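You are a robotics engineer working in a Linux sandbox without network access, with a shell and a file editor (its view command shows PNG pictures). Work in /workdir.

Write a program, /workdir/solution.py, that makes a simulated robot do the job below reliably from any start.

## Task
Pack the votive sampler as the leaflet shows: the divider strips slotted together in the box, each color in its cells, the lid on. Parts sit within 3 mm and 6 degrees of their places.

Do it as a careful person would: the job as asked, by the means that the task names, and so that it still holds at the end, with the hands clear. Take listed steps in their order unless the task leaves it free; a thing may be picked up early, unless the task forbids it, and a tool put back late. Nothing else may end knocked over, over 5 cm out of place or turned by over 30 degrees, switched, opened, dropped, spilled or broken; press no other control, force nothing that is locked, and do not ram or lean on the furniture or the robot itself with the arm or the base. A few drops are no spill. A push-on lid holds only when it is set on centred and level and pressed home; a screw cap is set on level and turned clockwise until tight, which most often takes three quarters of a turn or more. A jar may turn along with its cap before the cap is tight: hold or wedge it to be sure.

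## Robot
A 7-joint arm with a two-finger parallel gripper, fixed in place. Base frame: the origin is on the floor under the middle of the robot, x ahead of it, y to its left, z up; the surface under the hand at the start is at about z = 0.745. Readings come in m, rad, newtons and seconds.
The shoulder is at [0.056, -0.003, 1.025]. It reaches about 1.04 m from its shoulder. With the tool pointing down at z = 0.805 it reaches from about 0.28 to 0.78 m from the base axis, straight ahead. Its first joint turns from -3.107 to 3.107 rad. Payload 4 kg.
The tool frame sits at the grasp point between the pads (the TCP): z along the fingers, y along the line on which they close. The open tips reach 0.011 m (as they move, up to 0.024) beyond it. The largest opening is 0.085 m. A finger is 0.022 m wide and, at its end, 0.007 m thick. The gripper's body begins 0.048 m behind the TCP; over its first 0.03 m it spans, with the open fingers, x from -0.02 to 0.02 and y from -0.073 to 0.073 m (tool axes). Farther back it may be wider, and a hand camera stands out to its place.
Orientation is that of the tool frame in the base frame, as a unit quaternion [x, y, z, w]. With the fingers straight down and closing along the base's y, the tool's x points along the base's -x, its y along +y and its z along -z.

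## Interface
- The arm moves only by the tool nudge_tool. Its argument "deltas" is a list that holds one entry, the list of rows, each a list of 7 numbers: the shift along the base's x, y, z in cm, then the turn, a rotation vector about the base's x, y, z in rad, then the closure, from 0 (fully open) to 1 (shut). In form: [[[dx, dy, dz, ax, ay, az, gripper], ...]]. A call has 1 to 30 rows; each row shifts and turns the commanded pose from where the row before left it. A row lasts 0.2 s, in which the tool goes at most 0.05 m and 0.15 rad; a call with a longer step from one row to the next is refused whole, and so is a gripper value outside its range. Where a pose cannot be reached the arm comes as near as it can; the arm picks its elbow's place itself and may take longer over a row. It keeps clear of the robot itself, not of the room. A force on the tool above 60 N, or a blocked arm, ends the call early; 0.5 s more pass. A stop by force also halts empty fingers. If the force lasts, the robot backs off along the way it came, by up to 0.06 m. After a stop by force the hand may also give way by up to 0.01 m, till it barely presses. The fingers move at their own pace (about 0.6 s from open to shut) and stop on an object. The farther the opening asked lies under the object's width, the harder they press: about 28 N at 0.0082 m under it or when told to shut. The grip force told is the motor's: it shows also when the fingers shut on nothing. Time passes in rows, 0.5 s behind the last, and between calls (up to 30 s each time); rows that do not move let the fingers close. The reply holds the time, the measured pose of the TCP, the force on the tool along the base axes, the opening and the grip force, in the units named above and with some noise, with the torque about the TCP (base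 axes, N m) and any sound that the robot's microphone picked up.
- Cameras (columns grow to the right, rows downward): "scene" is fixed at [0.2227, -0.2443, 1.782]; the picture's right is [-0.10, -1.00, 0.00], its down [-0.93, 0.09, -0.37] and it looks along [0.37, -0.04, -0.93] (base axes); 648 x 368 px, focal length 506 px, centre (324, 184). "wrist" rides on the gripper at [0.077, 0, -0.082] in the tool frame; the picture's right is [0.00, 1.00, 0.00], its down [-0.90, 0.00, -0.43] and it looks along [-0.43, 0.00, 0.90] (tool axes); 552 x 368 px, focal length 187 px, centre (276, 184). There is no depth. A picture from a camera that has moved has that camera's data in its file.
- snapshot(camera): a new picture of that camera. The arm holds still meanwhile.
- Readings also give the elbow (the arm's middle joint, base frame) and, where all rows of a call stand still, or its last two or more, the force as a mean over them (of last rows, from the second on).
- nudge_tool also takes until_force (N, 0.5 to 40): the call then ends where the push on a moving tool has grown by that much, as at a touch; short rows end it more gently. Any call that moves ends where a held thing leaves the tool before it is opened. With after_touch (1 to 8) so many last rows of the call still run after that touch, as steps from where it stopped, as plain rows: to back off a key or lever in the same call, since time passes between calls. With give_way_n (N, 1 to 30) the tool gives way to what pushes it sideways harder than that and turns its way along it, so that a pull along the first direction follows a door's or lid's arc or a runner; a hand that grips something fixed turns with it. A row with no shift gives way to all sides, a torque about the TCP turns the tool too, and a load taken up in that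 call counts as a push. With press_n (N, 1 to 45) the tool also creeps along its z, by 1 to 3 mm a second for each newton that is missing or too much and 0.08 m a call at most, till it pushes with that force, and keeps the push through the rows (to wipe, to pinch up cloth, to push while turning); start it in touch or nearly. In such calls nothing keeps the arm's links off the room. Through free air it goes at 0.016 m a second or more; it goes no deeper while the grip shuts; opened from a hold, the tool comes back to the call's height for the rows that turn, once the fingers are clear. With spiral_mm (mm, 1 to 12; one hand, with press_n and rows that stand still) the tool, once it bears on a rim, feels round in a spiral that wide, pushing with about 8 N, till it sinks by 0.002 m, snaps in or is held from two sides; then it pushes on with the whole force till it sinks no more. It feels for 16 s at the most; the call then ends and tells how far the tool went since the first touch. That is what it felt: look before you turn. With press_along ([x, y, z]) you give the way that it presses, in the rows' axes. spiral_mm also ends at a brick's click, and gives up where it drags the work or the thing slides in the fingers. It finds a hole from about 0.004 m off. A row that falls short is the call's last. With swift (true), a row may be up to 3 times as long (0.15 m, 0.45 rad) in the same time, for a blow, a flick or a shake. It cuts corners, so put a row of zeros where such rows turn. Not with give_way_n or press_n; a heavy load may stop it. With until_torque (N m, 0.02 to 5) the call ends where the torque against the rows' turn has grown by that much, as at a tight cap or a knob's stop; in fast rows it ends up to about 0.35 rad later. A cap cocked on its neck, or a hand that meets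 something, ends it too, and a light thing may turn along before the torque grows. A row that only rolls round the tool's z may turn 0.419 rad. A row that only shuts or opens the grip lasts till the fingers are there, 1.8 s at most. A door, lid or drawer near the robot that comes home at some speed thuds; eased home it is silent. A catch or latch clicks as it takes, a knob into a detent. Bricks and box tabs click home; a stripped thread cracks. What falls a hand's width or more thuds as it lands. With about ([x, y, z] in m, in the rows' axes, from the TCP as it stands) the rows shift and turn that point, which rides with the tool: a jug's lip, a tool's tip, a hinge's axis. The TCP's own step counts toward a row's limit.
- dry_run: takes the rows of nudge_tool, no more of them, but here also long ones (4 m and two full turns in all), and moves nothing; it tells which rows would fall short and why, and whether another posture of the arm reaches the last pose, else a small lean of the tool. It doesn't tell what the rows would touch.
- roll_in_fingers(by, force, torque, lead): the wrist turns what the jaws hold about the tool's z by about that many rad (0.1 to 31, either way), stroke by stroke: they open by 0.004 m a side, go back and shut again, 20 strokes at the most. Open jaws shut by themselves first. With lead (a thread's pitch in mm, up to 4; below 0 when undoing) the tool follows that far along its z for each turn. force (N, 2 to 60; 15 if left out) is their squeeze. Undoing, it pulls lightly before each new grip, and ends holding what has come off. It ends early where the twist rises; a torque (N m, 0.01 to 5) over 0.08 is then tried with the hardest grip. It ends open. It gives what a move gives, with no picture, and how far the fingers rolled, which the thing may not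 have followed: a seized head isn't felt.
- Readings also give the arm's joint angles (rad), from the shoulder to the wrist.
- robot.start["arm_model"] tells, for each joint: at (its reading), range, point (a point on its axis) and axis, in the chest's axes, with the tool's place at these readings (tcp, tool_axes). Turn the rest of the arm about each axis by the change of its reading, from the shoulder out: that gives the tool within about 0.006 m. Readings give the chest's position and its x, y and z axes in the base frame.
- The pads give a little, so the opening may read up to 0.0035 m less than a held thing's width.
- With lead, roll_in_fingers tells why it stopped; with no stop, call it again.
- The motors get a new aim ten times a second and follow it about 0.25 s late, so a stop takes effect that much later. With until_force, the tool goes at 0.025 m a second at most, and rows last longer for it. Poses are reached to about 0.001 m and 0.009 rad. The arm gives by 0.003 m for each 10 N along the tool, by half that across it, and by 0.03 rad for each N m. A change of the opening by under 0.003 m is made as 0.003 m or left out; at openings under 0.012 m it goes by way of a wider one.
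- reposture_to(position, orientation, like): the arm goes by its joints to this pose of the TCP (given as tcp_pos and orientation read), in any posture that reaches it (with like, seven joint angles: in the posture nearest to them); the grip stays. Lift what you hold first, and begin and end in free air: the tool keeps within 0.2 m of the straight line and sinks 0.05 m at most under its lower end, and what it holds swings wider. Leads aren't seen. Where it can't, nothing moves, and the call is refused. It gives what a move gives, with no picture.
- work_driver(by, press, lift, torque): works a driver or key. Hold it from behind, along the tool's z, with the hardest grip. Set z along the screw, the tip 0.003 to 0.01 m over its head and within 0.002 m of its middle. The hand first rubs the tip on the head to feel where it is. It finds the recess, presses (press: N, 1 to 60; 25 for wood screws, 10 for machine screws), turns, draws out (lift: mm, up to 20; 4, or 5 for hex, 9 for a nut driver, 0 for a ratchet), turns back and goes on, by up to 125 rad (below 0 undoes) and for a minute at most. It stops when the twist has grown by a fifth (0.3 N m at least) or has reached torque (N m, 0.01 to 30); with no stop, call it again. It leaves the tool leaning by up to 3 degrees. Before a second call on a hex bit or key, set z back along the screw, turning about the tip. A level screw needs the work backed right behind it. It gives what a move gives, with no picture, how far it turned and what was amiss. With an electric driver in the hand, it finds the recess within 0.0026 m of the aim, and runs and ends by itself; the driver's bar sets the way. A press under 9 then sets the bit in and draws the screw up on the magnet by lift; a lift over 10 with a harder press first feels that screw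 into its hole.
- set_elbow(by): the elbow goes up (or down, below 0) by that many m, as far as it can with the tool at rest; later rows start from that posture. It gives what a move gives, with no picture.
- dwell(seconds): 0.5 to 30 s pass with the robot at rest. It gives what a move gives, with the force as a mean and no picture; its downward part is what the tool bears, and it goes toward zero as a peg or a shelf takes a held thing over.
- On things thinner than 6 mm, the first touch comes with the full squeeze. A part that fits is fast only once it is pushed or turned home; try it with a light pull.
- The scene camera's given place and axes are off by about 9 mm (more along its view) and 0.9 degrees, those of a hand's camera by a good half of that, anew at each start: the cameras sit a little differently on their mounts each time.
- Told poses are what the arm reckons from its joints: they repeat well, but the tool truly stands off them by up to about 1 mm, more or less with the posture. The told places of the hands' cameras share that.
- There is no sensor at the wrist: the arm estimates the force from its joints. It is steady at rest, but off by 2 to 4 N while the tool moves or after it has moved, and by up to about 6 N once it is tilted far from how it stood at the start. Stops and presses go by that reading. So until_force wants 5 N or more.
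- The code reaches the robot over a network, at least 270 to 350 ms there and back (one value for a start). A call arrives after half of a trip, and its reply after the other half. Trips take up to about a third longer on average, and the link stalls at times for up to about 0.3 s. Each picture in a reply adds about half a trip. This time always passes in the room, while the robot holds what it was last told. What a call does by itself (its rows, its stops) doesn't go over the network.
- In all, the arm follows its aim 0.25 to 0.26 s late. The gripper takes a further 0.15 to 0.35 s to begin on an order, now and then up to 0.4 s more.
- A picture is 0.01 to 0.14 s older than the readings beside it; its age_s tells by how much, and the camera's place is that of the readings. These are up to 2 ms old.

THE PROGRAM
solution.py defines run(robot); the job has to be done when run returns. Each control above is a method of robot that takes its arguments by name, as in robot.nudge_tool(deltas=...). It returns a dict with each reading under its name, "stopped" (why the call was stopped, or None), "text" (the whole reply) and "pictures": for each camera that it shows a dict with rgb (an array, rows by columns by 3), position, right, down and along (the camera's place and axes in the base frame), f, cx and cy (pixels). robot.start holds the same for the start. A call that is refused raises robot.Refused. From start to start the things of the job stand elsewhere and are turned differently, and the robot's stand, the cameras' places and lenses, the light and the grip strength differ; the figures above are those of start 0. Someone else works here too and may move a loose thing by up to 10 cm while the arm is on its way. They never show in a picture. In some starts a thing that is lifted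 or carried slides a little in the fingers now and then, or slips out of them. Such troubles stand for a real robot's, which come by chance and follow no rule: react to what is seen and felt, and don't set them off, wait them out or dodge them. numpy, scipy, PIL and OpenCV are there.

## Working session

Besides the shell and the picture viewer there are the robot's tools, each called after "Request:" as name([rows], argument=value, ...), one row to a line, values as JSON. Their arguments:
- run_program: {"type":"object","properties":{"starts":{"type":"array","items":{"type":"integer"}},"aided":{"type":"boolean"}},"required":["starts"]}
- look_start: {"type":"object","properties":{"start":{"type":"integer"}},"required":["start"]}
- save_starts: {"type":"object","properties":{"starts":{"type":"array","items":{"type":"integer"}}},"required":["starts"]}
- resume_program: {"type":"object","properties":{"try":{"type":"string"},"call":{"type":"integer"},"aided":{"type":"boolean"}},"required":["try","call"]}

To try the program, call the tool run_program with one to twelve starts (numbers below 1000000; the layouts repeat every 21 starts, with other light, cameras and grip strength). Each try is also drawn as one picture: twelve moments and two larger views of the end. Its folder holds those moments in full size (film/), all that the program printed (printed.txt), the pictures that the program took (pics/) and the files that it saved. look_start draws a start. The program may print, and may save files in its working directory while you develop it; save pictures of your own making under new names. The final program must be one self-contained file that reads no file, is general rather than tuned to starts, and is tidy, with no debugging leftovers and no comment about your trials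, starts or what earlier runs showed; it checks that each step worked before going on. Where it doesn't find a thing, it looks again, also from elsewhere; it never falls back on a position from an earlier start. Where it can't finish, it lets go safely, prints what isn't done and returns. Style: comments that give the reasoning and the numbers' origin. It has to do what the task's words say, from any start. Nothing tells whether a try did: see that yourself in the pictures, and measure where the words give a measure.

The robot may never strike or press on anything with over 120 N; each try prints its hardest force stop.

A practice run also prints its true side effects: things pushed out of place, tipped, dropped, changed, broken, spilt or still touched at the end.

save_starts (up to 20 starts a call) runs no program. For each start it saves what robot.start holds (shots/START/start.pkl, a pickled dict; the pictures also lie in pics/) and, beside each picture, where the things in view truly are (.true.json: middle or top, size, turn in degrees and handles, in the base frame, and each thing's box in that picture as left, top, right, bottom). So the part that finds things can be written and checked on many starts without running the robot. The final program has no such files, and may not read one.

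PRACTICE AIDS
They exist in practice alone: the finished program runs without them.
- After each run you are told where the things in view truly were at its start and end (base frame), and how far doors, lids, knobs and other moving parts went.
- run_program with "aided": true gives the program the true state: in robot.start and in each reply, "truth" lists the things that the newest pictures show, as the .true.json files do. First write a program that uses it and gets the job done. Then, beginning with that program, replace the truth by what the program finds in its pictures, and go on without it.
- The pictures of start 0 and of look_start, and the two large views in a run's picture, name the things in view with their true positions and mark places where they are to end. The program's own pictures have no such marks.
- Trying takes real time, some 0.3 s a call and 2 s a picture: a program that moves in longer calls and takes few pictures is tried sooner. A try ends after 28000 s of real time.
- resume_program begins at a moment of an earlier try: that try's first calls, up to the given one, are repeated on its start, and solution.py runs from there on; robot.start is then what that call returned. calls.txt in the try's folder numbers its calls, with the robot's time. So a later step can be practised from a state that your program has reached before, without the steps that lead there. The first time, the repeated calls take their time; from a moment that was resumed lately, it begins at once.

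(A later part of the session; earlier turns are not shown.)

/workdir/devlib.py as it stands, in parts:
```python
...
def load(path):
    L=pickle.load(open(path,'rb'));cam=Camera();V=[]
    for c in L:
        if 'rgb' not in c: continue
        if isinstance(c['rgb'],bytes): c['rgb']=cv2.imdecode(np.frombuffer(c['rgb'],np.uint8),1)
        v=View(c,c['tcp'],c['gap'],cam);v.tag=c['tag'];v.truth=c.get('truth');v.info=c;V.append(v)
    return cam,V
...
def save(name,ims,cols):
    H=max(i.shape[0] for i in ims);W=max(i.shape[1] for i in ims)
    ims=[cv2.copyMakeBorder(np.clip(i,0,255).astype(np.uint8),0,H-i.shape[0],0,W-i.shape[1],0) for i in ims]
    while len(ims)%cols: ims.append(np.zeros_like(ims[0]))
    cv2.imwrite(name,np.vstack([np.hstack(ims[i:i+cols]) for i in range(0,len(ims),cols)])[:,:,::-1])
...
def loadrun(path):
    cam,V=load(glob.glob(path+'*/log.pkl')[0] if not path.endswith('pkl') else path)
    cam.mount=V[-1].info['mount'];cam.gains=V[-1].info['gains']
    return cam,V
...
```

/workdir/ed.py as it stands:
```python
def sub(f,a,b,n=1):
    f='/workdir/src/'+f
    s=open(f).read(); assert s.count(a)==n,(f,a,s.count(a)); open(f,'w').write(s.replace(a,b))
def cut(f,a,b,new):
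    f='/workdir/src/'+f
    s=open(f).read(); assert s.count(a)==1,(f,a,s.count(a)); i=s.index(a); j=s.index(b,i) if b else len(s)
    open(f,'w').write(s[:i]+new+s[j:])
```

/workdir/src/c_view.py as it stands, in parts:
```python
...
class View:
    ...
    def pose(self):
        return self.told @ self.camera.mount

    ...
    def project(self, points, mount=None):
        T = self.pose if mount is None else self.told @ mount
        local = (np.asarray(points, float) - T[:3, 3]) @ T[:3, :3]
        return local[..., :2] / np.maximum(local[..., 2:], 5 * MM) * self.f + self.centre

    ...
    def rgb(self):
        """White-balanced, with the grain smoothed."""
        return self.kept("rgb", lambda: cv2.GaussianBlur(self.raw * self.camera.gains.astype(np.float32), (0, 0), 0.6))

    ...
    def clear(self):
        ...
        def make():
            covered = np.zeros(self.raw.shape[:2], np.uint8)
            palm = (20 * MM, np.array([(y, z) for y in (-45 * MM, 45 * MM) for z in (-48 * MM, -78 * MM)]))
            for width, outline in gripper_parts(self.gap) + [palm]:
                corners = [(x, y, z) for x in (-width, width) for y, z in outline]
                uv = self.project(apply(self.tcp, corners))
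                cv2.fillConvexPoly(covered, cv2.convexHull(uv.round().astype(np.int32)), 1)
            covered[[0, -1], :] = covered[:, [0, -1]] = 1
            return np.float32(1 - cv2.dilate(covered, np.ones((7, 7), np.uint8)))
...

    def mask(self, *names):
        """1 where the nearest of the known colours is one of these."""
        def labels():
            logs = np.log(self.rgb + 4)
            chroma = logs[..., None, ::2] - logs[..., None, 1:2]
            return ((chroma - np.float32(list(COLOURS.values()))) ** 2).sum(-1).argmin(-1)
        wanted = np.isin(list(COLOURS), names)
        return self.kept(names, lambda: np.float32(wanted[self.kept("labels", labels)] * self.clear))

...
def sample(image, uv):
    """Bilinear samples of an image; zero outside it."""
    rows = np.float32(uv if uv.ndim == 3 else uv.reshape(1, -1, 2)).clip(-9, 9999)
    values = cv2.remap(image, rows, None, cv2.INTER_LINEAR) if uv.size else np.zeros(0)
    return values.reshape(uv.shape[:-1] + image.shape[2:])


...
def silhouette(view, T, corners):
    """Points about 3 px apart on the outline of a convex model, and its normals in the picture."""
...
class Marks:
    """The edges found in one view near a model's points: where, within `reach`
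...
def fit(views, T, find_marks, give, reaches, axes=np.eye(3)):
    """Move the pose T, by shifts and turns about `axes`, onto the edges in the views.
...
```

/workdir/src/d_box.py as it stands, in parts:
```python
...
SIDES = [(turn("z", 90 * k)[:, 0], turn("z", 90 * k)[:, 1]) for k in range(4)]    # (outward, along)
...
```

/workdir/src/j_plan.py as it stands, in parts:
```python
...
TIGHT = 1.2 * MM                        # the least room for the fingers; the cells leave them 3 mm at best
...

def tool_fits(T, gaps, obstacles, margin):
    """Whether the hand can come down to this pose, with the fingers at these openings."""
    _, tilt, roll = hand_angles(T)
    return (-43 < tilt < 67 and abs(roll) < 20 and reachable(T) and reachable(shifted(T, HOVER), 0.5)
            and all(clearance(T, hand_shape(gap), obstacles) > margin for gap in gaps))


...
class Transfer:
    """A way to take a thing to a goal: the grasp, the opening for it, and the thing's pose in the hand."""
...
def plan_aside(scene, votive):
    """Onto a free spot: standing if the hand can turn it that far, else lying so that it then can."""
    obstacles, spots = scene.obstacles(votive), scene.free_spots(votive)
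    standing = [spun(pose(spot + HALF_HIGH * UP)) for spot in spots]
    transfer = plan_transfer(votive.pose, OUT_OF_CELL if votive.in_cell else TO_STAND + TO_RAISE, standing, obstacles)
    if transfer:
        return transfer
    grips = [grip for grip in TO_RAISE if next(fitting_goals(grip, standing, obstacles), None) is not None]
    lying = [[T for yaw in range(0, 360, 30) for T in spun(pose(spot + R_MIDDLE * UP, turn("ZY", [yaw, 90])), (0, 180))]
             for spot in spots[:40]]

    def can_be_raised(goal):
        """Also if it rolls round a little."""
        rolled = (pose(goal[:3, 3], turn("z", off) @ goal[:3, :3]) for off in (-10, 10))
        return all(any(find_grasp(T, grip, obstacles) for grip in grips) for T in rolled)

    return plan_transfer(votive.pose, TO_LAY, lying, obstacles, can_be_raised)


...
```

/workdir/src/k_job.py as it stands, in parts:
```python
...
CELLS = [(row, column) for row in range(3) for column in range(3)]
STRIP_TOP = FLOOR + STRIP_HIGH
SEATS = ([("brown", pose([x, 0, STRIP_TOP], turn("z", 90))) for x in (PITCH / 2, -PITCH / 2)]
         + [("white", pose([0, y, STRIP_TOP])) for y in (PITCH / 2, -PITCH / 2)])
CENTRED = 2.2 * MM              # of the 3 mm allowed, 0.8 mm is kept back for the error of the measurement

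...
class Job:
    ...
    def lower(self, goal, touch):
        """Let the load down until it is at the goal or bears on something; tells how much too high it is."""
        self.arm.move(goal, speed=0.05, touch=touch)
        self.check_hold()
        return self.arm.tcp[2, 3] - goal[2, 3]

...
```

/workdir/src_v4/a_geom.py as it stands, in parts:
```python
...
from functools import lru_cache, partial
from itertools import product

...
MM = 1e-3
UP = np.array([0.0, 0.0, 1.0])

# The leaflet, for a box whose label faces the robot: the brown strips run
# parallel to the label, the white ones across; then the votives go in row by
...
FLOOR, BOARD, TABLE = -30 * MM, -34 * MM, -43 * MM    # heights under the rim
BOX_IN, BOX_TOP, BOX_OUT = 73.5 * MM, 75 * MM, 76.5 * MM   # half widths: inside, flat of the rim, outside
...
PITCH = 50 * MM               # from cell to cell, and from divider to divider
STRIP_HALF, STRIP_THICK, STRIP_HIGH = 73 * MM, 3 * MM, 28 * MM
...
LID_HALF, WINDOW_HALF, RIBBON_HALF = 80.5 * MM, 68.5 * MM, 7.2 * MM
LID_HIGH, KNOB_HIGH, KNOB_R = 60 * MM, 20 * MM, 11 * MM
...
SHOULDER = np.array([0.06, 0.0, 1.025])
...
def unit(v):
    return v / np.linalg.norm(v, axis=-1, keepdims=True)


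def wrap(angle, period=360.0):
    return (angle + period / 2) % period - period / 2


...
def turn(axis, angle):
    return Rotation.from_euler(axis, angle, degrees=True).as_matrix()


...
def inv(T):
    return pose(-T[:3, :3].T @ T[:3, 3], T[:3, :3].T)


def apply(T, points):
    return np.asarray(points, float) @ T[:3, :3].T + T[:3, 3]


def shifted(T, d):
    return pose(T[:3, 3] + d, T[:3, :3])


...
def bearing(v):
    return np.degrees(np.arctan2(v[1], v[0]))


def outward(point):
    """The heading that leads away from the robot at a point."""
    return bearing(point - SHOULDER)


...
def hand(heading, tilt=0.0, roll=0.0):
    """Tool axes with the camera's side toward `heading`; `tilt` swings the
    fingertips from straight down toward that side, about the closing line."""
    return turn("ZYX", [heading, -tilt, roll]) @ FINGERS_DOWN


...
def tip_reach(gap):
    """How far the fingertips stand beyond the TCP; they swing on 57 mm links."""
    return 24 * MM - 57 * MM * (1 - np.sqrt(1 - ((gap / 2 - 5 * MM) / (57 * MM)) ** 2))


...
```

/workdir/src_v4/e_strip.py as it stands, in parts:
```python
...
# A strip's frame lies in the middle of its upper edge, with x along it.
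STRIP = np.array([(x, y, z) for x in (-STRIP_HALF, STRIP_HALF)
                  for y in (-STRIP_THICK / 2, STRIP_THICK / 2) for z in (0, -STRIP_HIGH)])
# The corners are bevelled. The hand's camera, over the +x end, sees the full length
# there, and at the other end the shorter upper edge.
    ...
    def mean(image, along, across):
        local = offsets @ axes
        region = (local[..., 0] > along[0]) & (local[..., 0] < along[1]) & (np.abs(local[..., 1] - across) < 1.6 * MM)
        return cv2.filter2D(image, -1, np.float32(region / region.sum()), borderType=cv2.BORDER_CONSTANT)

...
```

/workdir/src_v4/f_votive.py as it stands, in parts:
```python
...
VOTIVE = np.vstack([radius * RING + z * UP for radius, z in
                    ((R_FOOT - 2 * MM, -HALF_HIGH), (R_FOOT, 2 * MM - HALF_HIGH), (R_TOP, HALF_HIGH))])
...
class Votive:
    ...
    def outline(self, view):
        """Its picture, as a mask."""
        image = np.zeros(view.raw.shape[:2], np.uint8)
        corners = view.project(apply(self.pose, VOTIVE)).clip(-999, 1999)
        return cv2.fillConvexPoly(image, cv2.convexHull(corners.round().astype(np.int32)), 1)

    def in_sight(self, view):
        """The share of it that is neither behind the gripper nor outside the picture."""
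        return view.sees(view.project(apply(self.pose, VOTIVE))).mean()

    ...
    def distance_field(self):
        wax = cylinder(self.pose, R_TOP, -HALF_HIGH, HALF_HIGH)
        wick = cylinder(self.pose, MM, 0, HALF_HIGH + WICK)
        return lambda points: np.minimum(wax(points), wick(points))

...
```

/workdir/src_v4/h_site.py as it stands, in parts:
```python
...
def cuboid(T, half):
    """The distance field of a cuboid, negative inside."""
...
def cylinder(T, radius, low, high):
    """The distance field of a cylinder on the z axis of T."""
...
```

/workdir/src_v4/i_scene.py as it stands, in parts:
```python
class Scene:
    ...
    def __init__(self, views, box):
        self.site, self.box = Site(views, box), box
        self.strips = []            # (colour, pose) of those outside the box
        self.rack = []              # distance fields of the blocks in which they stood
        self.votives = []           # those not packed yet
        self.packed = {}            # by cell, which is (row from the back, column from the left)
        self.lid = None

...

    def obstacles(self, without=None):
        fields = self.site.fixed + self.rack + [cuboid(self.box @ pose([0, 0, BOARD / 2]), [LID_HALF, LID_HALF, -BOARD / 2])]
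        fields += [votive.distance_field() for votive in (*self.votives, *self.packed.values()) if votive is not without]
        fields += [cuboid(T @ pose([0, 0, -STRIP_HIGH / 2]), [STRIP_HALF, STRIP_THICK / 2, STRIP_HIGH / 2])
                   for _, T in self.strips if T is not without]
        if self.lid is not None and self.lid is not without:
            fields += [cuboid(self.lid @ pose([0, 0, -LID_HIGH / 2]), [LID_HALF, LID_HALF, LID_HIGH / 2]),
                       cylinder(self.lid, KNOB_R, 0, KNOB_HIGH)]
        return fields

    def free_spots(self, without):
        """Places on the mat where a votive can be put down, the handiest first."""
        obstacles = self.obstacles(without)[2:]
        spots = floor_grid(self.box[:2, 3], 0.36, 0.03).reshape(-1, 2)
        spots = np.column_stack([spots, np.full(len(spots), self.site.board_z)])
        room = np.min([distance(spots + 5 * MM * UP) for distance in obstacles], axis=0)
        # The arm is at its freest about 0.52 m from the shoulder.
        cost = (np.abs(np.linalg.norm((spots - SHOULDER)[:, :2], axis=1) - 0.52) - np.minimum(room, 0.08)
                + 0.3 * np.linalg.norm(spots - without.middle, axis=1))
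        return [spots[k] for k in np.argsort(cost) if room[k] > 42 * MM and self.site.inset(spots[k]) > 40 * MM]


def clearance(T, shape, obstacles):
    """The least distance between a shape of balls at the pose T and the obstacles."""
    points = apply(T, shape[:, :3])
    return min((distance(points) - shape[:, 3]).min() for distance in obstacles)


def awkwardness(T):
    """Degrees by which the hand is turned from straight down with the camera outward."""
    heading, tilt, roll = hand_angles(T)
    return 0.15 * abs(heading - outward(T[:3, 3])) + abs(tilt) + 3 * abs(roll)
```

View /workdir/pics/a.png

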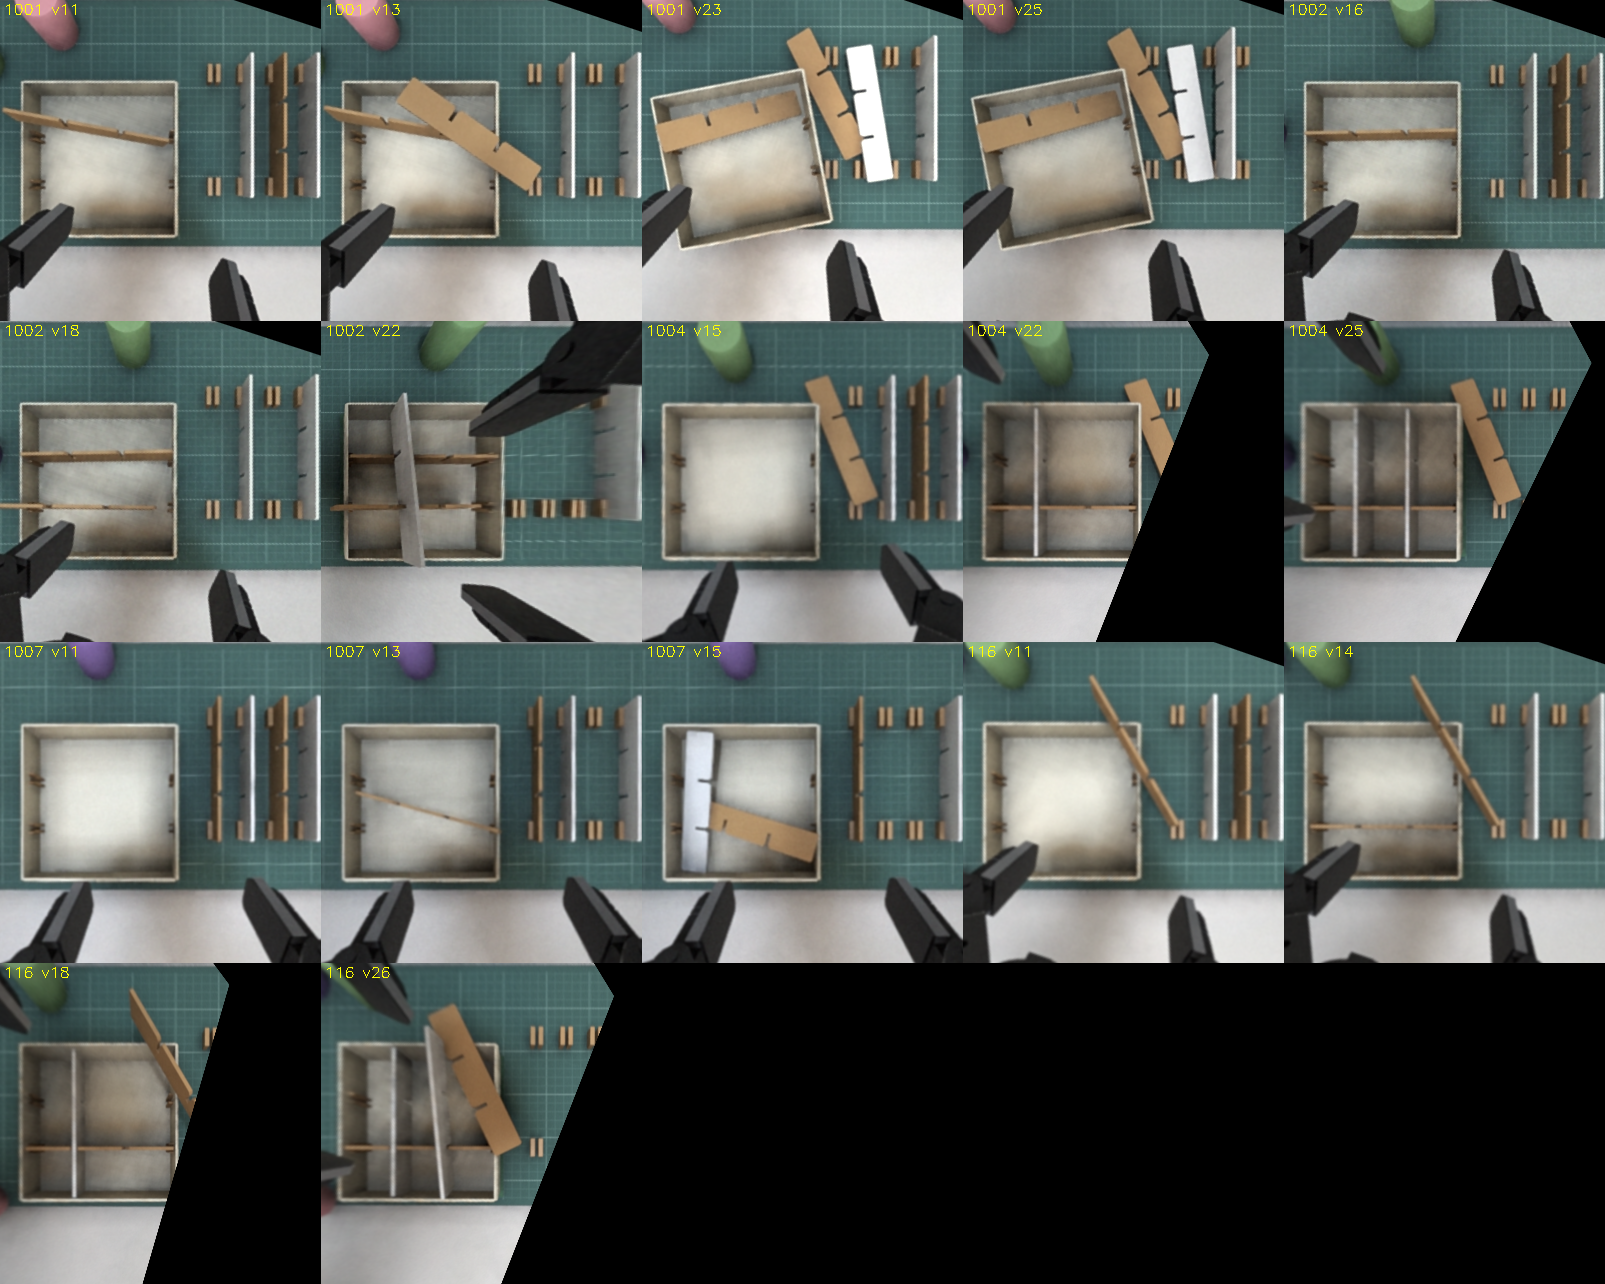

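```bash
cd /workdir && cat > t50.py <<'E'
from devlib import *
cam,V=loadrun('runs/025_start1001')
for n in (8,11,13,23):
    print(n)
    for t in V[n].truth:
        if 'strip' in t['name']: print({k:v for k,v in t.items()})
print([t for t in V[1].truth if 'lid' in t['name']])
E
python t50.py; grep -h "strip" runs/025_start1001/printed.txt | head; cat at.sh lg.sh sh.py
```

```text
8
{'name': 'brown divider strip', 'centre': [0.615, -0.228, 0.768], 'size': [0.146, 0.003, 0.028], 'yaw': 0.0, 'tilt': 0, 'foot_top_z': [0.754, 0.782]}
{'name': 'white divider strip', 'centre': [0.615, -0.261, 0.768], 'size': [0.146, 0.003, 0.028], 'yaw': 0.0, 'tilt': 0, 'foot_top_z': [0.754, 0.782]}
{'name': 'brown divider strip', 'centre': [0.615, -0.294, 0.768], 'size': [0.146, 0.003, 0.028], 'yaw': 0.0, 'tilt': 0, 'foot_top_z': [0.754, 0.782]}
{'name': 'white divider strip', 'centre': [0.615, -0.327, 0.768], 'size': [0.146, 0.003, 0.028], 'yaw': 0.0, 'tilt': 0, 'foot_top_z': [0.754, 0.782]}
11
{'name': 'brown divider strip', 'centre': [0.608, -0.105, 0.787], 'size': [0.146, 0.003, 0.028], 'yaw': 82.0, 'tilt': 13, 'foot_top_z': [0.758, 0.816]}
{'name': 'white divider strip', 'centre': [0.615, -0.261, 0.768], 'size': [0.146, 0.003, 0.028], 'yaw': 0.0, 'tilt': 0, 'foot_top_z': [0.754, 0.782]}
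{'name': 'brown divider strip', 'centre': [0.615, -0.294, 0.768], 'size': [0.146, 0.003, 0.028], 'yaw': 0.0, 'tilt': 0, 'foot_top_z': [0.754, 0.782]}
{'name': 'white divider strip', 'centre': [0.615, -0.327, 0.768], 'size': [0.146, 0.003, 0.028], 'yaw': 0.0, 'tilt': 0, 'foot_top_z': [0.754, 0.782]}
13
{'name': 'brown divider strip', 'centre': [0.609, -0.106, 0.787], 'size': [0.146, 0.003, 0.028], 'yaw': 82.0, 'tilt': 14, 'foot_top_z': [0.758, 0.816]}
{'name': 'white divider strip', 'centre': [0.615, -0.261, 0.768], 'size': [0.146, 0.003, 0.028], 'yaw': 0.0, 'tilt': 0, 'foot_top_z': [0.754, 0.782]}
{'name': 'brown divider strip', 'centre': [0.6, -0.161, 0.793], 'size': [0.146, 0.003, 0.028], 'yaw': 56.0, 'tilt': 95, 'foot_top_z': [0.781, 0.805]}
{'name': 'white divider strip', 'centre': [0.615, -0.327, 0.768], 'size': [0.146, 0.003, 0.028], 'yaw': 0.0, 'tilt': 0, 'foot_top_z': [0.754, 0.782]}
23
{'name': 'brown divider strip', 'centre': [0.605, -0.124, 0.775], 'size': [0.146, 0.003, 0.028], 'yaw': 108.0, 'tilt': 89, 'foot_top_z': [0.758, 0.791]}
{'name': 'white divider strip', 'centre': [0.613, -0.269, 0.764], 'size': [0.146, 0.003, 0.028], 'yaw': 9.0, 'tilt': 90, 'foot_top_z': [0.763, 0.766]}
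{'name': 'brown divider strip', 'centre': [0.634, -0.224, 0.761], 'size': [0.146, 0.003, 0.028], 'yaw': 27.0, 'tilt': 80, 'foot_top_z': [0.754, 0.768]}
{'name': 'white divider strip', 'centre': [0.615, -0.327, 0.768], 'size': [0.146, 0.003, 0.028], 'yaw': 0.0, 'tilt': 0, 'foot_top_z': [0.754, 0.782]}
[{'name': 'window lid', 'centre': [0.591, -0.485, 0.794], 'size': [0.161, 0.161, 0.08], 'yaw': 174.0, 'tilt': 0, 'foot_top_z': [0.754, 0.834]}]
place_strip 41 it slipped out of the fingers
place_strip 62 it slipped out of the fingers
place_strip 133 the strip does not go in
place_strip 157 it slipped out of the fingers
#!/bin/bash
# at.sh RUN call before after
f=$(ls /workdir/runs/$1*/dev.log | head -1); n=$(grep -n "#$2 " $f | head -1 | cut -d: -f1)
sed -n "$((n-$3)),$((n+$4))p" $f | sed -E 's/^ +//; s/ M \[.*\] gap/ gap/; s/ t=[0-9.]+//; s/nudge //; s/STOP.*/STOP/' | grep -v '^move' | cut -c1-${W:-160}
#!/bin/bash
# compact log: lg.sh RUN [from] [to]
grep -n -v -E '^\s*(move|#[0-9]+ nudge)' /workdir/runs/$1*/dev.log | sed -E 's/: +/: /' | awk -F: -v a=${2:-0} -v b=${3:-99999} '$1>=a && $1<=b' | cut -c1-170
from devlib import *
cam,V=loadrun('runs/'+sys.argv[1])
ids=[int(x) for x in sys.argv[2].split(',')]
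z=float(sys.argv[3]) if len(sys.argv)>3 else 1
box=[int(x) for x in sys.argv[4].split(',')] if len(sys.argv)>4 else [0,0,552,368]
ims=[]
for i in ids:
    im=cv2.resize(np.clip(V[i].raw*cam.gains*1.25,0,255).astype(np.uint8)[box[1]:box[3],box[0]:box[2]],None,fx=z,fy=z,interpolation=cv2.INTER_CUBIC)
    cv2.putText(im,'%d %s'%(i,V[i].tag),(3,14),0,.5,(255,255,0));ims.append(im)
save('pics/a.png',ims,max(1,min(len(ims),1700//ims[0].shape[1])))
```

```bash
cd /workdir && for r in 019_start121:34 019_start119:118 017_start16:88 019_start114:319 012_start10:491; do f=runs/${r%:*}/dev.log; grep -A2 "#${r#*:} nudge" $f | sed -E 's/^ +//; s/ M \[.*\] gap/ gap/; s/J \[[^]]*\]//' | cut -c1-260; echo; done; grep -h -o "STOP.*" runs/01[4-9]*/dev.log | sed -E 's/[0-9.]+/N/g' | sort | uniq -c | sort -rn | head -20
python - <<'E'
import glob,json,numpy as np
P=set()
for f in glob.glob('shots/*/pics/*scene*.true.json'):
    d=json.load(open(f)); d=d if isinstance(d,list) else d.get('things',d)
    for t in d:
        if 'lid' in t['name']:P.add((round(np.hypot(t['centre'][0]-.06,t['centre'][1]),2),round(t['centre'][0],2),round(t['centre'][1],2),t['yaw']%90))
print(sorted(P))
E
```

```text
#34 nudge 3  t=73.6 H[665.2 -278.0 863.9|0.1 3.1 -0.2] F [ 0.2 -0.9 -0.6] gap 0.0 31.7  STOP stopped in row 3: the held thing left the tool; the commanded pose is now the measured one
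! place_strip Retry('it slipped out of the fingers')
> let_go 

#118 nudge 4  t=216.4 H[577.9 -134.8 827.1|-0.3 3.1 -0.1] F [-0.9 -0.2  0.5] gap 0.0 28.1  STOP stopped in row 3: the held thing left the tool; the commanded pose is now the measured one
move H[577.9 -134.8 847.1|-0.3 3.1 -0.1]
#119 nudge 1  t=217.6 H[577.7 -134.6 847.0|-0.5 3.1 -0.1] F [ 0.  -1.3  0.6] gap 0.0 27.9  

#88 nudge 2  t=173.8 H[664.9 -310.8 809.5|0.0 3.6 -0.5] F [2.4 0.4 2.3] gap 0.0 25.8  
! take_strip Retry('it slipped out of the fingers')
! place_strip Retry('it slipped out of the fingers')

#319 nudge 13  t=575.4 H[615.8 -39.1 893.8|-21.8 -0.1 0.5] F [-0.3 -1.8 -1.6] gap 17.3 2.5  STOP stopped in row 9: the held thing left the tool; the commanded pose is now the measured one heard: thud
! carry Retry('it slipped out of the fingers')
! fill Retry('it slipped out of the fingers')

#491 nudge 13  t=814.3 H[619.6 -265.0 932.9|-33.7 15.1 -0.3] F [ 0.8  2.2 -0.2] gap 0.0 23.1  STOP stopped in row 10: the held thing left the tool; the commanded pose is now the measured one
! close_box Retry('it slipped out of the fingers')
> let_go 

     85 STOP stopped in row N: the force on the tool changed by as much as was asked; the commanded pose now lies on the row's line, as far along as the tool got
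     11 STOP stopped in row N: the arm was blocked (forearm on something outside); the commanded pose is now the measured one
      8 STOP stopped in row N: the held thing left the tool; the commanded pose is now the measured one
      3 STOP stopped in row N: the arm was blocked; the commanded pose is now the measured one
      1 STOP stopped in row N: the held thing left the tool; the commanded pose is now the measured one heard: thud
[(np.float64(0.65), 0.61, -0.34, 36.0), (np.float64(0.69), 0.55, -0.49, 65.0), (np.float64(0.7), 0.55, -0.51, 28.0), (np.float64(0.72), 0.53, -0.55, 11.0), (np.float64(0.72), 0.58, -0.5, 85.0), (np.float64(0.72), 0.59, -0.48, 84.0), (np.float64(0.73), 0.55, -0.55, 73.0), (np.float64(0.74), 0.61, -0.5, 37.0), (np.float64(0.76), 0.62, -0.51, 54.0), (np.float64(0.77), 0.61, -0.53, 79.0), (np.float64(0.77), 0.62, -0.53, 69.0), (np.float64(0.78), 0.56, -0.61, 69.0), (np.float64(0.78), 0.59, -0.57, 14.0), (np.float64(0.78), 0.61, -0.56, 79.0), (np.float64(0.78), 0.69, -0.46, 38.0), (np.float64(0.8), 0.58, -0.6, 36.0), (np.float64(0.82), 0.6, -0.62, 51.0), (np.float64(0.82), 0.64, -0.58, 45.0), (np.float64(0.82), 0.69, -0.54, 30.0), (np.float64(0.84), 0.68, -0.57, 19.0), (np.float64(0.87), 0.66, -0.63, 21.0)]
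```

```bash
cd /workdir && grep -l "was blocked" runs/01[4-9]*/dev.log runs/02*/dev.log; cat > t51.py <<'E'
from devlib import *
cam,V=loadrun('runs/025_start1007')
b=[t for t in V[1].truth if 'sampler box' in t['name']][0];print(b)
B=pose([*b['centre'][:2],.788],turn('z',wrap(b['yaw'],90)))
ims=[]
for i in range(4,10):
    v=V[i];print(i,v.tag,apply(inv(B),v.eye))
    # left wall, rectified: x across, z down ; and from above
    X,Z=np.meshgrid(np.arange(-50,50,.25),np.arange(5,-35,-.25))
    side=1 if apply(inv(B),v.eye)[1]<0 else -1
    P=np.dstack([X,np.full_like(X,side*70),Z])*MM
    a=sample(v.rgb,v.project(apply(B,P)))
    X,Y=np.meshgrid(np.arange(-50,50,.25),np.arange(80,40,-.25))
    P=np.dstack([X,side*Y,np.full_like(X,-30)])*MM
    ims.append(np.vstack([a,sample(v.rgb,v.project(apply(B,P)))])*1.4)
save('pics/a.png',ims,3)
E
python t51.py
```

```text
runs/014_start16/dev.log
runs/014_start17/dev.log
{'name': 'sampler box', 'centre': [0.58, -0.21, 0.771], 'size': [0.161, 0.161, 0.034], 'yaw': -90.0, 'tilt': 0, 'foot_top_z': [0.754, 0.788]}
4 start [-0.0256  0.0078  0.1491]
5 start [-0.0168 -0.0317  0.1485]
6 start [-0.0019  0.0251  0.1472]
7 start [ 0.0287 -0.0157  0.1466]
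8 start [-0.0162 -0.0382  0.1471]
9 start [0.0146 0.0105 0.1486]
```

View /workdir/pics/a.png

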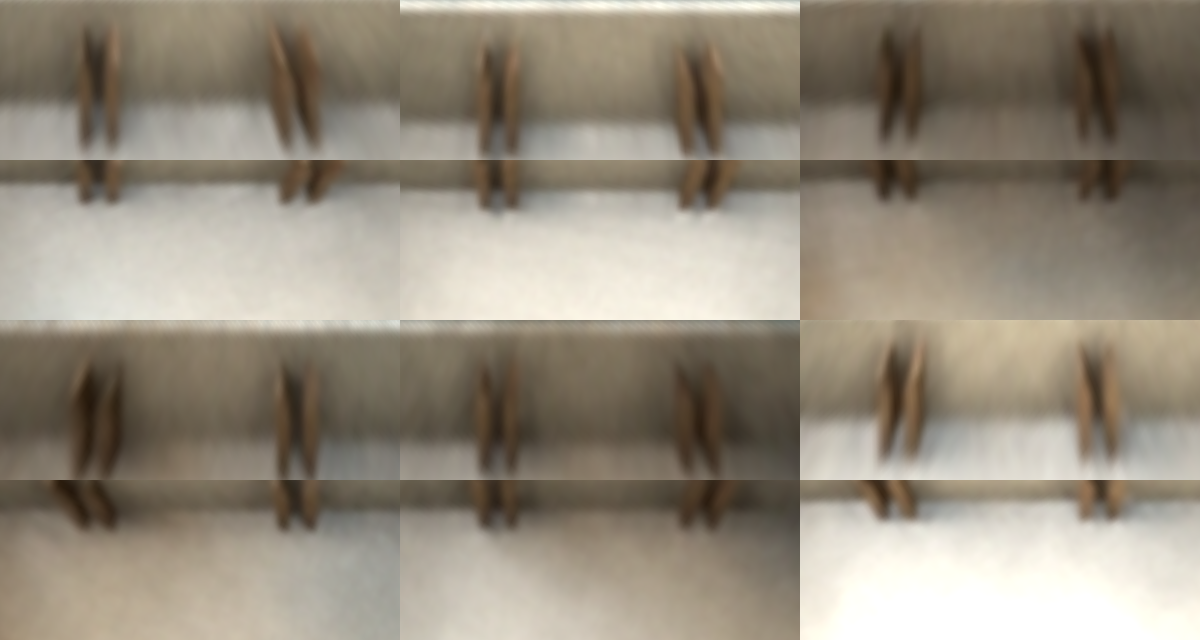

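```bash
cd /workdir && rm -rf src_v5 && cp -r src src_v5 && cat > e1.py <<'E'
from ed import *
# ---- view: outline of convex things
sub('c_view.py','''    def mask(self, *names):''','''    def outline(self, corners):
        """The picture of a convex thing, as a mask."""
        hull = cv2.convexHull(self.project(corners).clip(-999, 1999).round().astype(np.int32))
        return cv2.fillConvexPoly(np.zeros(self.raw.shape[:2], np.uint8), hull, 1)

    def mask(self, *names):''')
sub('c_view.py','''                corners = [(x, y, z) for x in (-width, width) for y, z in outline]
                uv = self.project(apply(self.tcp, corners))
                cv2.fillConvexPoly(covered, cv2.convexHull(uv.round().astype(np.int32)), 1)
''','''                covered |= self.outline(apply(self.tcp, [(x, y, z) for x in (-width, width) for y, z in outline]))
''')
cut('f_votive.py','''        """Its picture, as a mask."""''','''    def in_sight''','''        return view.outline(apply(self.pose, VOTIVE))

''')
# ---- strips
sub('e_strip.py','''STRIP = np.array([(x, y, z) for x in (-STRIP_HALF, STRIP_HALF)
                  for y in (-STRIP_THICK / 2, STRIP_THICK / 2) for z in (0, -STRIP_HIGH)])
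''','''STRIP_MIDDLE, STRIP_HALVES = -STRIP_HIGH / 2 * UP, np.array([STRIP_HALF, STRIP_THICK / 2, STRIP_HIGH / 2])
STRIP = STRIP_MIDDLE + CORNERS * STRIP_HALVES
STRIP_FACE = STRIP_MIDDLE + np.array(list(product(np.linspace(-70, 70, 15), [0], np.linspace(-11, 11, 5)))) * MM
STRIP_TOP = FLOOR + STRIP_HIGH
SEATS = ([("brown", pose([x, 0, STRIP_TOP], turn("z", 90))) for x in (PITCH / 2, -PITCH / 2)]
         + [("white", pose([0, y, STRIP_TOP])) for y in (PITCH / 2, -PITCH / 2)])
''')
sub('a_geom.py','''UP = np.array([0.0, 0.0, 1.0])
''','''UP = np.array([0.0, 0.0, 1.0])
CORNERS = np.array(list(product((-1, 1), repeat=3)))
''')
cut('k_job.py','STRIP_TOP = FLOOR','CENTRED =','')
open('src/e_strip.py','a').write('''

def strip_evidence(view, colour, solids):
    """An image: 1 where something of a strip's colour shows that is none of the known solids,
    below 0 where no such thing is, and 0 where it might be hidden."""
    known, cover = np.zeros((2, *view.raw.shape[:2]), np.uint8)
    for shade, T, half in solids:
        outline = view.outline(apply(T, CORNERS * (half + MM)))
        cover |= outline
        known |= outline * (shade == colour)
    shows = view.mask(colour)
    return np.float32(shows * (1 - known) - 0.3 * (view.clear - shows) * (1 - cover))


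def search_strip(views, evidence, near):
    """The pose in which a strip covers the most evidence: random tries, narrowed round the best."""
    rng = np.random.default_rng(0)
    spread = np.array([90 * MM, 90 * MM, 35 * MM, 90, 25, 90])      # of its middle, and of its yaw, pitch and roll
    tries = np.r_[near, 0, 0, 0] + rng.uniform(-1, 1, (30000, 6)) * spread
    for share in 0.15 * 0.8 ** np.arange(15):
        R = turn("ZYX", tries[:, 3:])
        points = tries[:, None, :3] + (STRIP_FACE - STRIP_MIDDLE) @ R.transpose(0, 2, 1)
        score = 0
        for view, image in zip(views, evidence):
            width = np.abs(np.einsum("ni,nij->nj", unit(view.eye - tries[:, :3]), R)) @ [0, STRIP_HIGH, STRIP_THICK]
            score = score + width * sample(image, view.project(points)).mean(1)
        best = tries[np.argsort(-score)[:40]]
        tries = np.vstack([best, np.repeat(best, 50, 0) + share * spread * rng.normal(size=(2000, 6))])
    return pose(best[0, :3], turn("ZYX", best[0, 3:])) @ pose(-STRIP_MIDDLE)


def slot_contrast(views, colour, strip):
    """How plainly the two slots show where they should: in a brown strip's upper half, a white one's lower."""
    depths = np.linspace(2, 12, 6) + (14 if colour == "white" else 0)
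    points = np.array(list(product(np.arange(-7, 8), (-25, 25), depths))).reshape(15, -1, 3) @ [[1, 0, 0], [1, 0, 0], [0, 0, -1]]
    light = sum(np.log(sample(view.rgb[..., 0], view.project(apply(strip, points * MM))) + 4).mean(1) for view in views)
    return ((light[:-10] + light[10:]) / 2 - light[5:-5]).max() / len(views)


def find_fallen(views, colour, solids, near):
    """The pose of a strip that lies or stands in any way near a point; None if there is none."""
    def marks(view, T, reach):
        yield Marks(view, T, *silhouette(view, T, STRIP), view.mask(colour), reach)

    rough = search_strip(views, [strip_evidence(view, colour, solids) for view in views], near)
    strip, share = fit(views, rough, marks, (5 * MM, 5 * MM, 5 * MM, 0.2, 0.05, 0.05), (4, 3, 2, 2), rough[:3, :3])
    turned = strip @ pose(2 * STRIP_MIDDLE, turn("x", 180))
    # A strip that has toppled has hardly gone on to stand on its head.
    return max(strip, turned, key=lambda T: slot_contrast(views, colour, T) + 0.2 * T[2, 2]) if share > 0.4 else None
''')
# ---- scene
sub('i_scene.py','''        self.rack = []              # distance fields of the blocks in which they stood
''','''        self.rack = []              # the blocks in which they stood, as solids: (colour, pose, half sizes)
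        self.seated = 0             # how many strips are in the box
''')
cut('i_scene.py','    def obstacles(self','        if self.lid is not None and self.lid is not without','''    def box_solids(self):
        """The box's walls, the guides on two of them, and the strips that are seated."""
        solids = [("white", pose(BOX_TOP * out + BOARD / 2 * UP, turn("z", bearing(out))), np.array([1.5, 76.5, 17]) * MM)
                  for out, _ in SIDES]
        solids += [("brown", pose(np.array([x, y, -17]) * MM), np.array([5, 2.5, 13]) * MM) for x in (-25, 25) for y in (-71, 71)]
        solids += [(colour, seat @ pose(STRIP_MIDDLE), STRIP_HALVES) for colour, seat in SEATS[:self.seated]]
        return [(colour, self.box @ T, half) for colour, T, half in solids]

    def rack_solids(self, without=None):
        return self.rack + [(colour, T @ pose(STRIP_MIDDLE), STRIP_HALVES) for colour, T in self.strips if T is not without]

    def obstacles(self, without=None, hollow=False):
        """Distance fields, those of the table and the board first. Unless `hollow`, the box counts as full."""
        box = [(None, self.box @ pose([0, 0, BOARD / 2]), [LID_HALF, LID_HALF, -BOARD / 2])]
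        solids = self.rack_solids(without) + (self.box_solids() if hollow else box)
        fields = self.site.fixed + [cuboid(T, half) for _, T, half in solids]
        fields += [votive.distance_field() for votive in (*self.votives, *self.packed.values()) if votive is not without]
''')
sub('i_scene.py','''    def free_spots(self, without):
        """Places on the mat where a votive can be put down, the handiest first."""''','''    def free_spots(self, without, near):
        """Places on the mat where a thing can be put down, the handiest first."""''')
sub('i_scene.py','spots - without.middle','spots - near')
sub('j_plan.py','scene.free_spots(votive)','scene.free_spots(votive, votive.middle)')
sub('j_plan.py','''def tool_fits(T, gaps, obstacles, margin):''','''def tool_fits(T, gaps, obstacles, margin, most_roll=20):''')
sub('j_plan.py','abs(roll) < 20 and','abs(roll) < most_roll and')
open('src/j_plan.py','a').write('''

def strip_grasps(strip, grips, obstacles):
    """Those of the grips that can be taken on a strip, the handiest first. Each is
    (grasp in the strip's frame, opening, the strip's pose in the hand once it has shut)."""
    grips = sorted(grips, key=lambda grip: awkwardness(strip @ grip[0]) + 500 * abs(grip[0][0, 3]))
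    return (grip for grip in grips if tool_fits(strip @ grip[0], [grip[1]], obstacles, TIGHT, most_roll=55))


def face_grips():
    """Grips on a strip's faces. If it leans or lies, the hand may stay more upright than the strip: the
    finger that has gone under its upper edge then swings it up about the lower one as the grip shuts."""
    for x, way, tilt, swing in product(range(-56, 57, 14), (0, 180), (0, 15, -15), (0, 20, -20, 40, -40)):
        grip = pose([x * MM, 0, 0], hand(way, tilt)) @ pose([0, 0, (17 - abs(tilt) / 3) * MM - tip_reach(0)])
        hinge = pose(2 * STRIP_MIDDLE + 2 * MM * np.sign(-swing) * np.array([0, 1, 0]), turn("x", swing)) @ pose(-2 * STRIP_MIDDLE)
        yield hinge @ grip, round(15 * MM + 2 * STRIP_HIGH * np.sin(np.radians(abs(swing))), 3), inv(grip)


def edge_grips():
    """Grips on the long edges of a strip that lies flat, with the fingertips level with its underside."""
    for x, way, side in product(range(-64, 65, 16), (0, 180), (90, -90)):
        grip = (pose(STRIP_MIDDLE + [x * MM, 0, 0], turn("x", side) @ hand(way))
                @ pose([0, 0, STRIP_THICK / 2 - tip_reach(STRIP_HIGH)]))
        yield from ((grip, STRIP_HIGH + play * MM, inv(grip)) for play in (10, 5))


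def plan_stand(scene, strip):
    """Take a strip by its faces, to stand it on a free stretch of the mat."""
    obstacles, room = scene.obstacles(strip), np.pad(STRIP_FACE, ((0, 0), (0, 1)), constant_values=20 * MM)
    for grasp, gap, held in strip_grasps(strip, face_grips(), scene.obstacles(strip, hollow=True)):
        for spot, yaw in product(scene.free_spots(strip, strip[:3, 3]), range(0, 360, 45)):
            goal = pose(spot + STRIP_HIGH * UP, turn("z", yaw))
            if (min(map(scene.site.inset, apply(goal, STRIP))) > 15 * MM and clearance(goal, room, obstacles[2:]) > 0
                    and tool_fits(goal @ inv(held), [15 * MM], obstacles, 2 * MM)):
                return Transfer(strip @ grasp, gap, held, goal)
    return None


def plan_overhang(scene, strip):
    """Take a flat strip by its edges, to lay it on the lid with an end in the air, where a finger can get under it."""
    lid, obstacles = scene.lid, scene.obstacles(strip)
    middles = [apply(lid, [x, y, STRIP_THICK / 2]) for x, y in product(np.arange(-66, 67, 12) * MM, repeat=2) if max(abs(x), abs(y)) > 50 * MM]
    # Across the arm's line, with its upper edge toward the robot.
    goals = [pose(middle, turn("ZX", [outward(middle) + off + way, -way])) @ pose(-STRIP_MIDDLE)
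             for middle in sorted(middles, key=lambda middle: np.linalg.norm(middle - SHOULDER))
             for off in (0, 10, -10) for way in (90, -90)]
    scoops = [grip for grip in face_grips() if grip[1] > 45 * MM and abs(grip[0][0, 3]) > 50 * MM]
    goals = (goal for goal in goals if cylinder(lid, KNOB_R, 0, KNOB_HIGH)(apply(goal, STRIP_FACE)).min() > 10 * MM
             and any(strip_grasps(goal, scoops, obstacles)))
    goals = list(islice(goals, 12))
    for grasp, gap, held in strip_grasps(strip, edge_grips(), scene.obstacles(strip, hollow=True)[2:]):
        # Far out, the hand has to lean, and the strip then touches down with its upper edge.
        for goal, slant in product(goals, (0, 10, 20)):
            goal = goal @ pose(R=turn("x", -slant * np.sign(goal[2, 1])))
            if tool_fits(shifted(goal, 5 * MM * UP) @ grasp, [gap], obstacles, 0, most_roll=25):
                return Transfer(strip @ grasp, gap, held, goal)
    return None
''')
sub('a_geom.py','from itertools import product','from itertools import islice, product')
E
python e1.py; grep -n "seated\|scene.rack" src/k_job.py
```

```text
19:        self.seated = 0             # how many strips are in the box
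132:        self.scene.rack = [cuboid(T @ pose([x, 0, 4 * MM - STRIP_HIGH]), np.array([10, 7, 4]) * MM)
141:        for colour, T in find_strips(view, scene.box) if self.seated < len(SEATS) else []:
147:                and len(scene.strips) + self.seated >= len(SEATS))
442:        elif self.seated < len(SEATS):
443:            if not (again and self.strip_sits(*SEATS[self.seated])):
444:                self.place_strip(*SEATS[self.seated])
445:            self.seated += 1
478:        print(f"Not done, as {trouble}: {len(SEATS) - job.seated} strips, "
```

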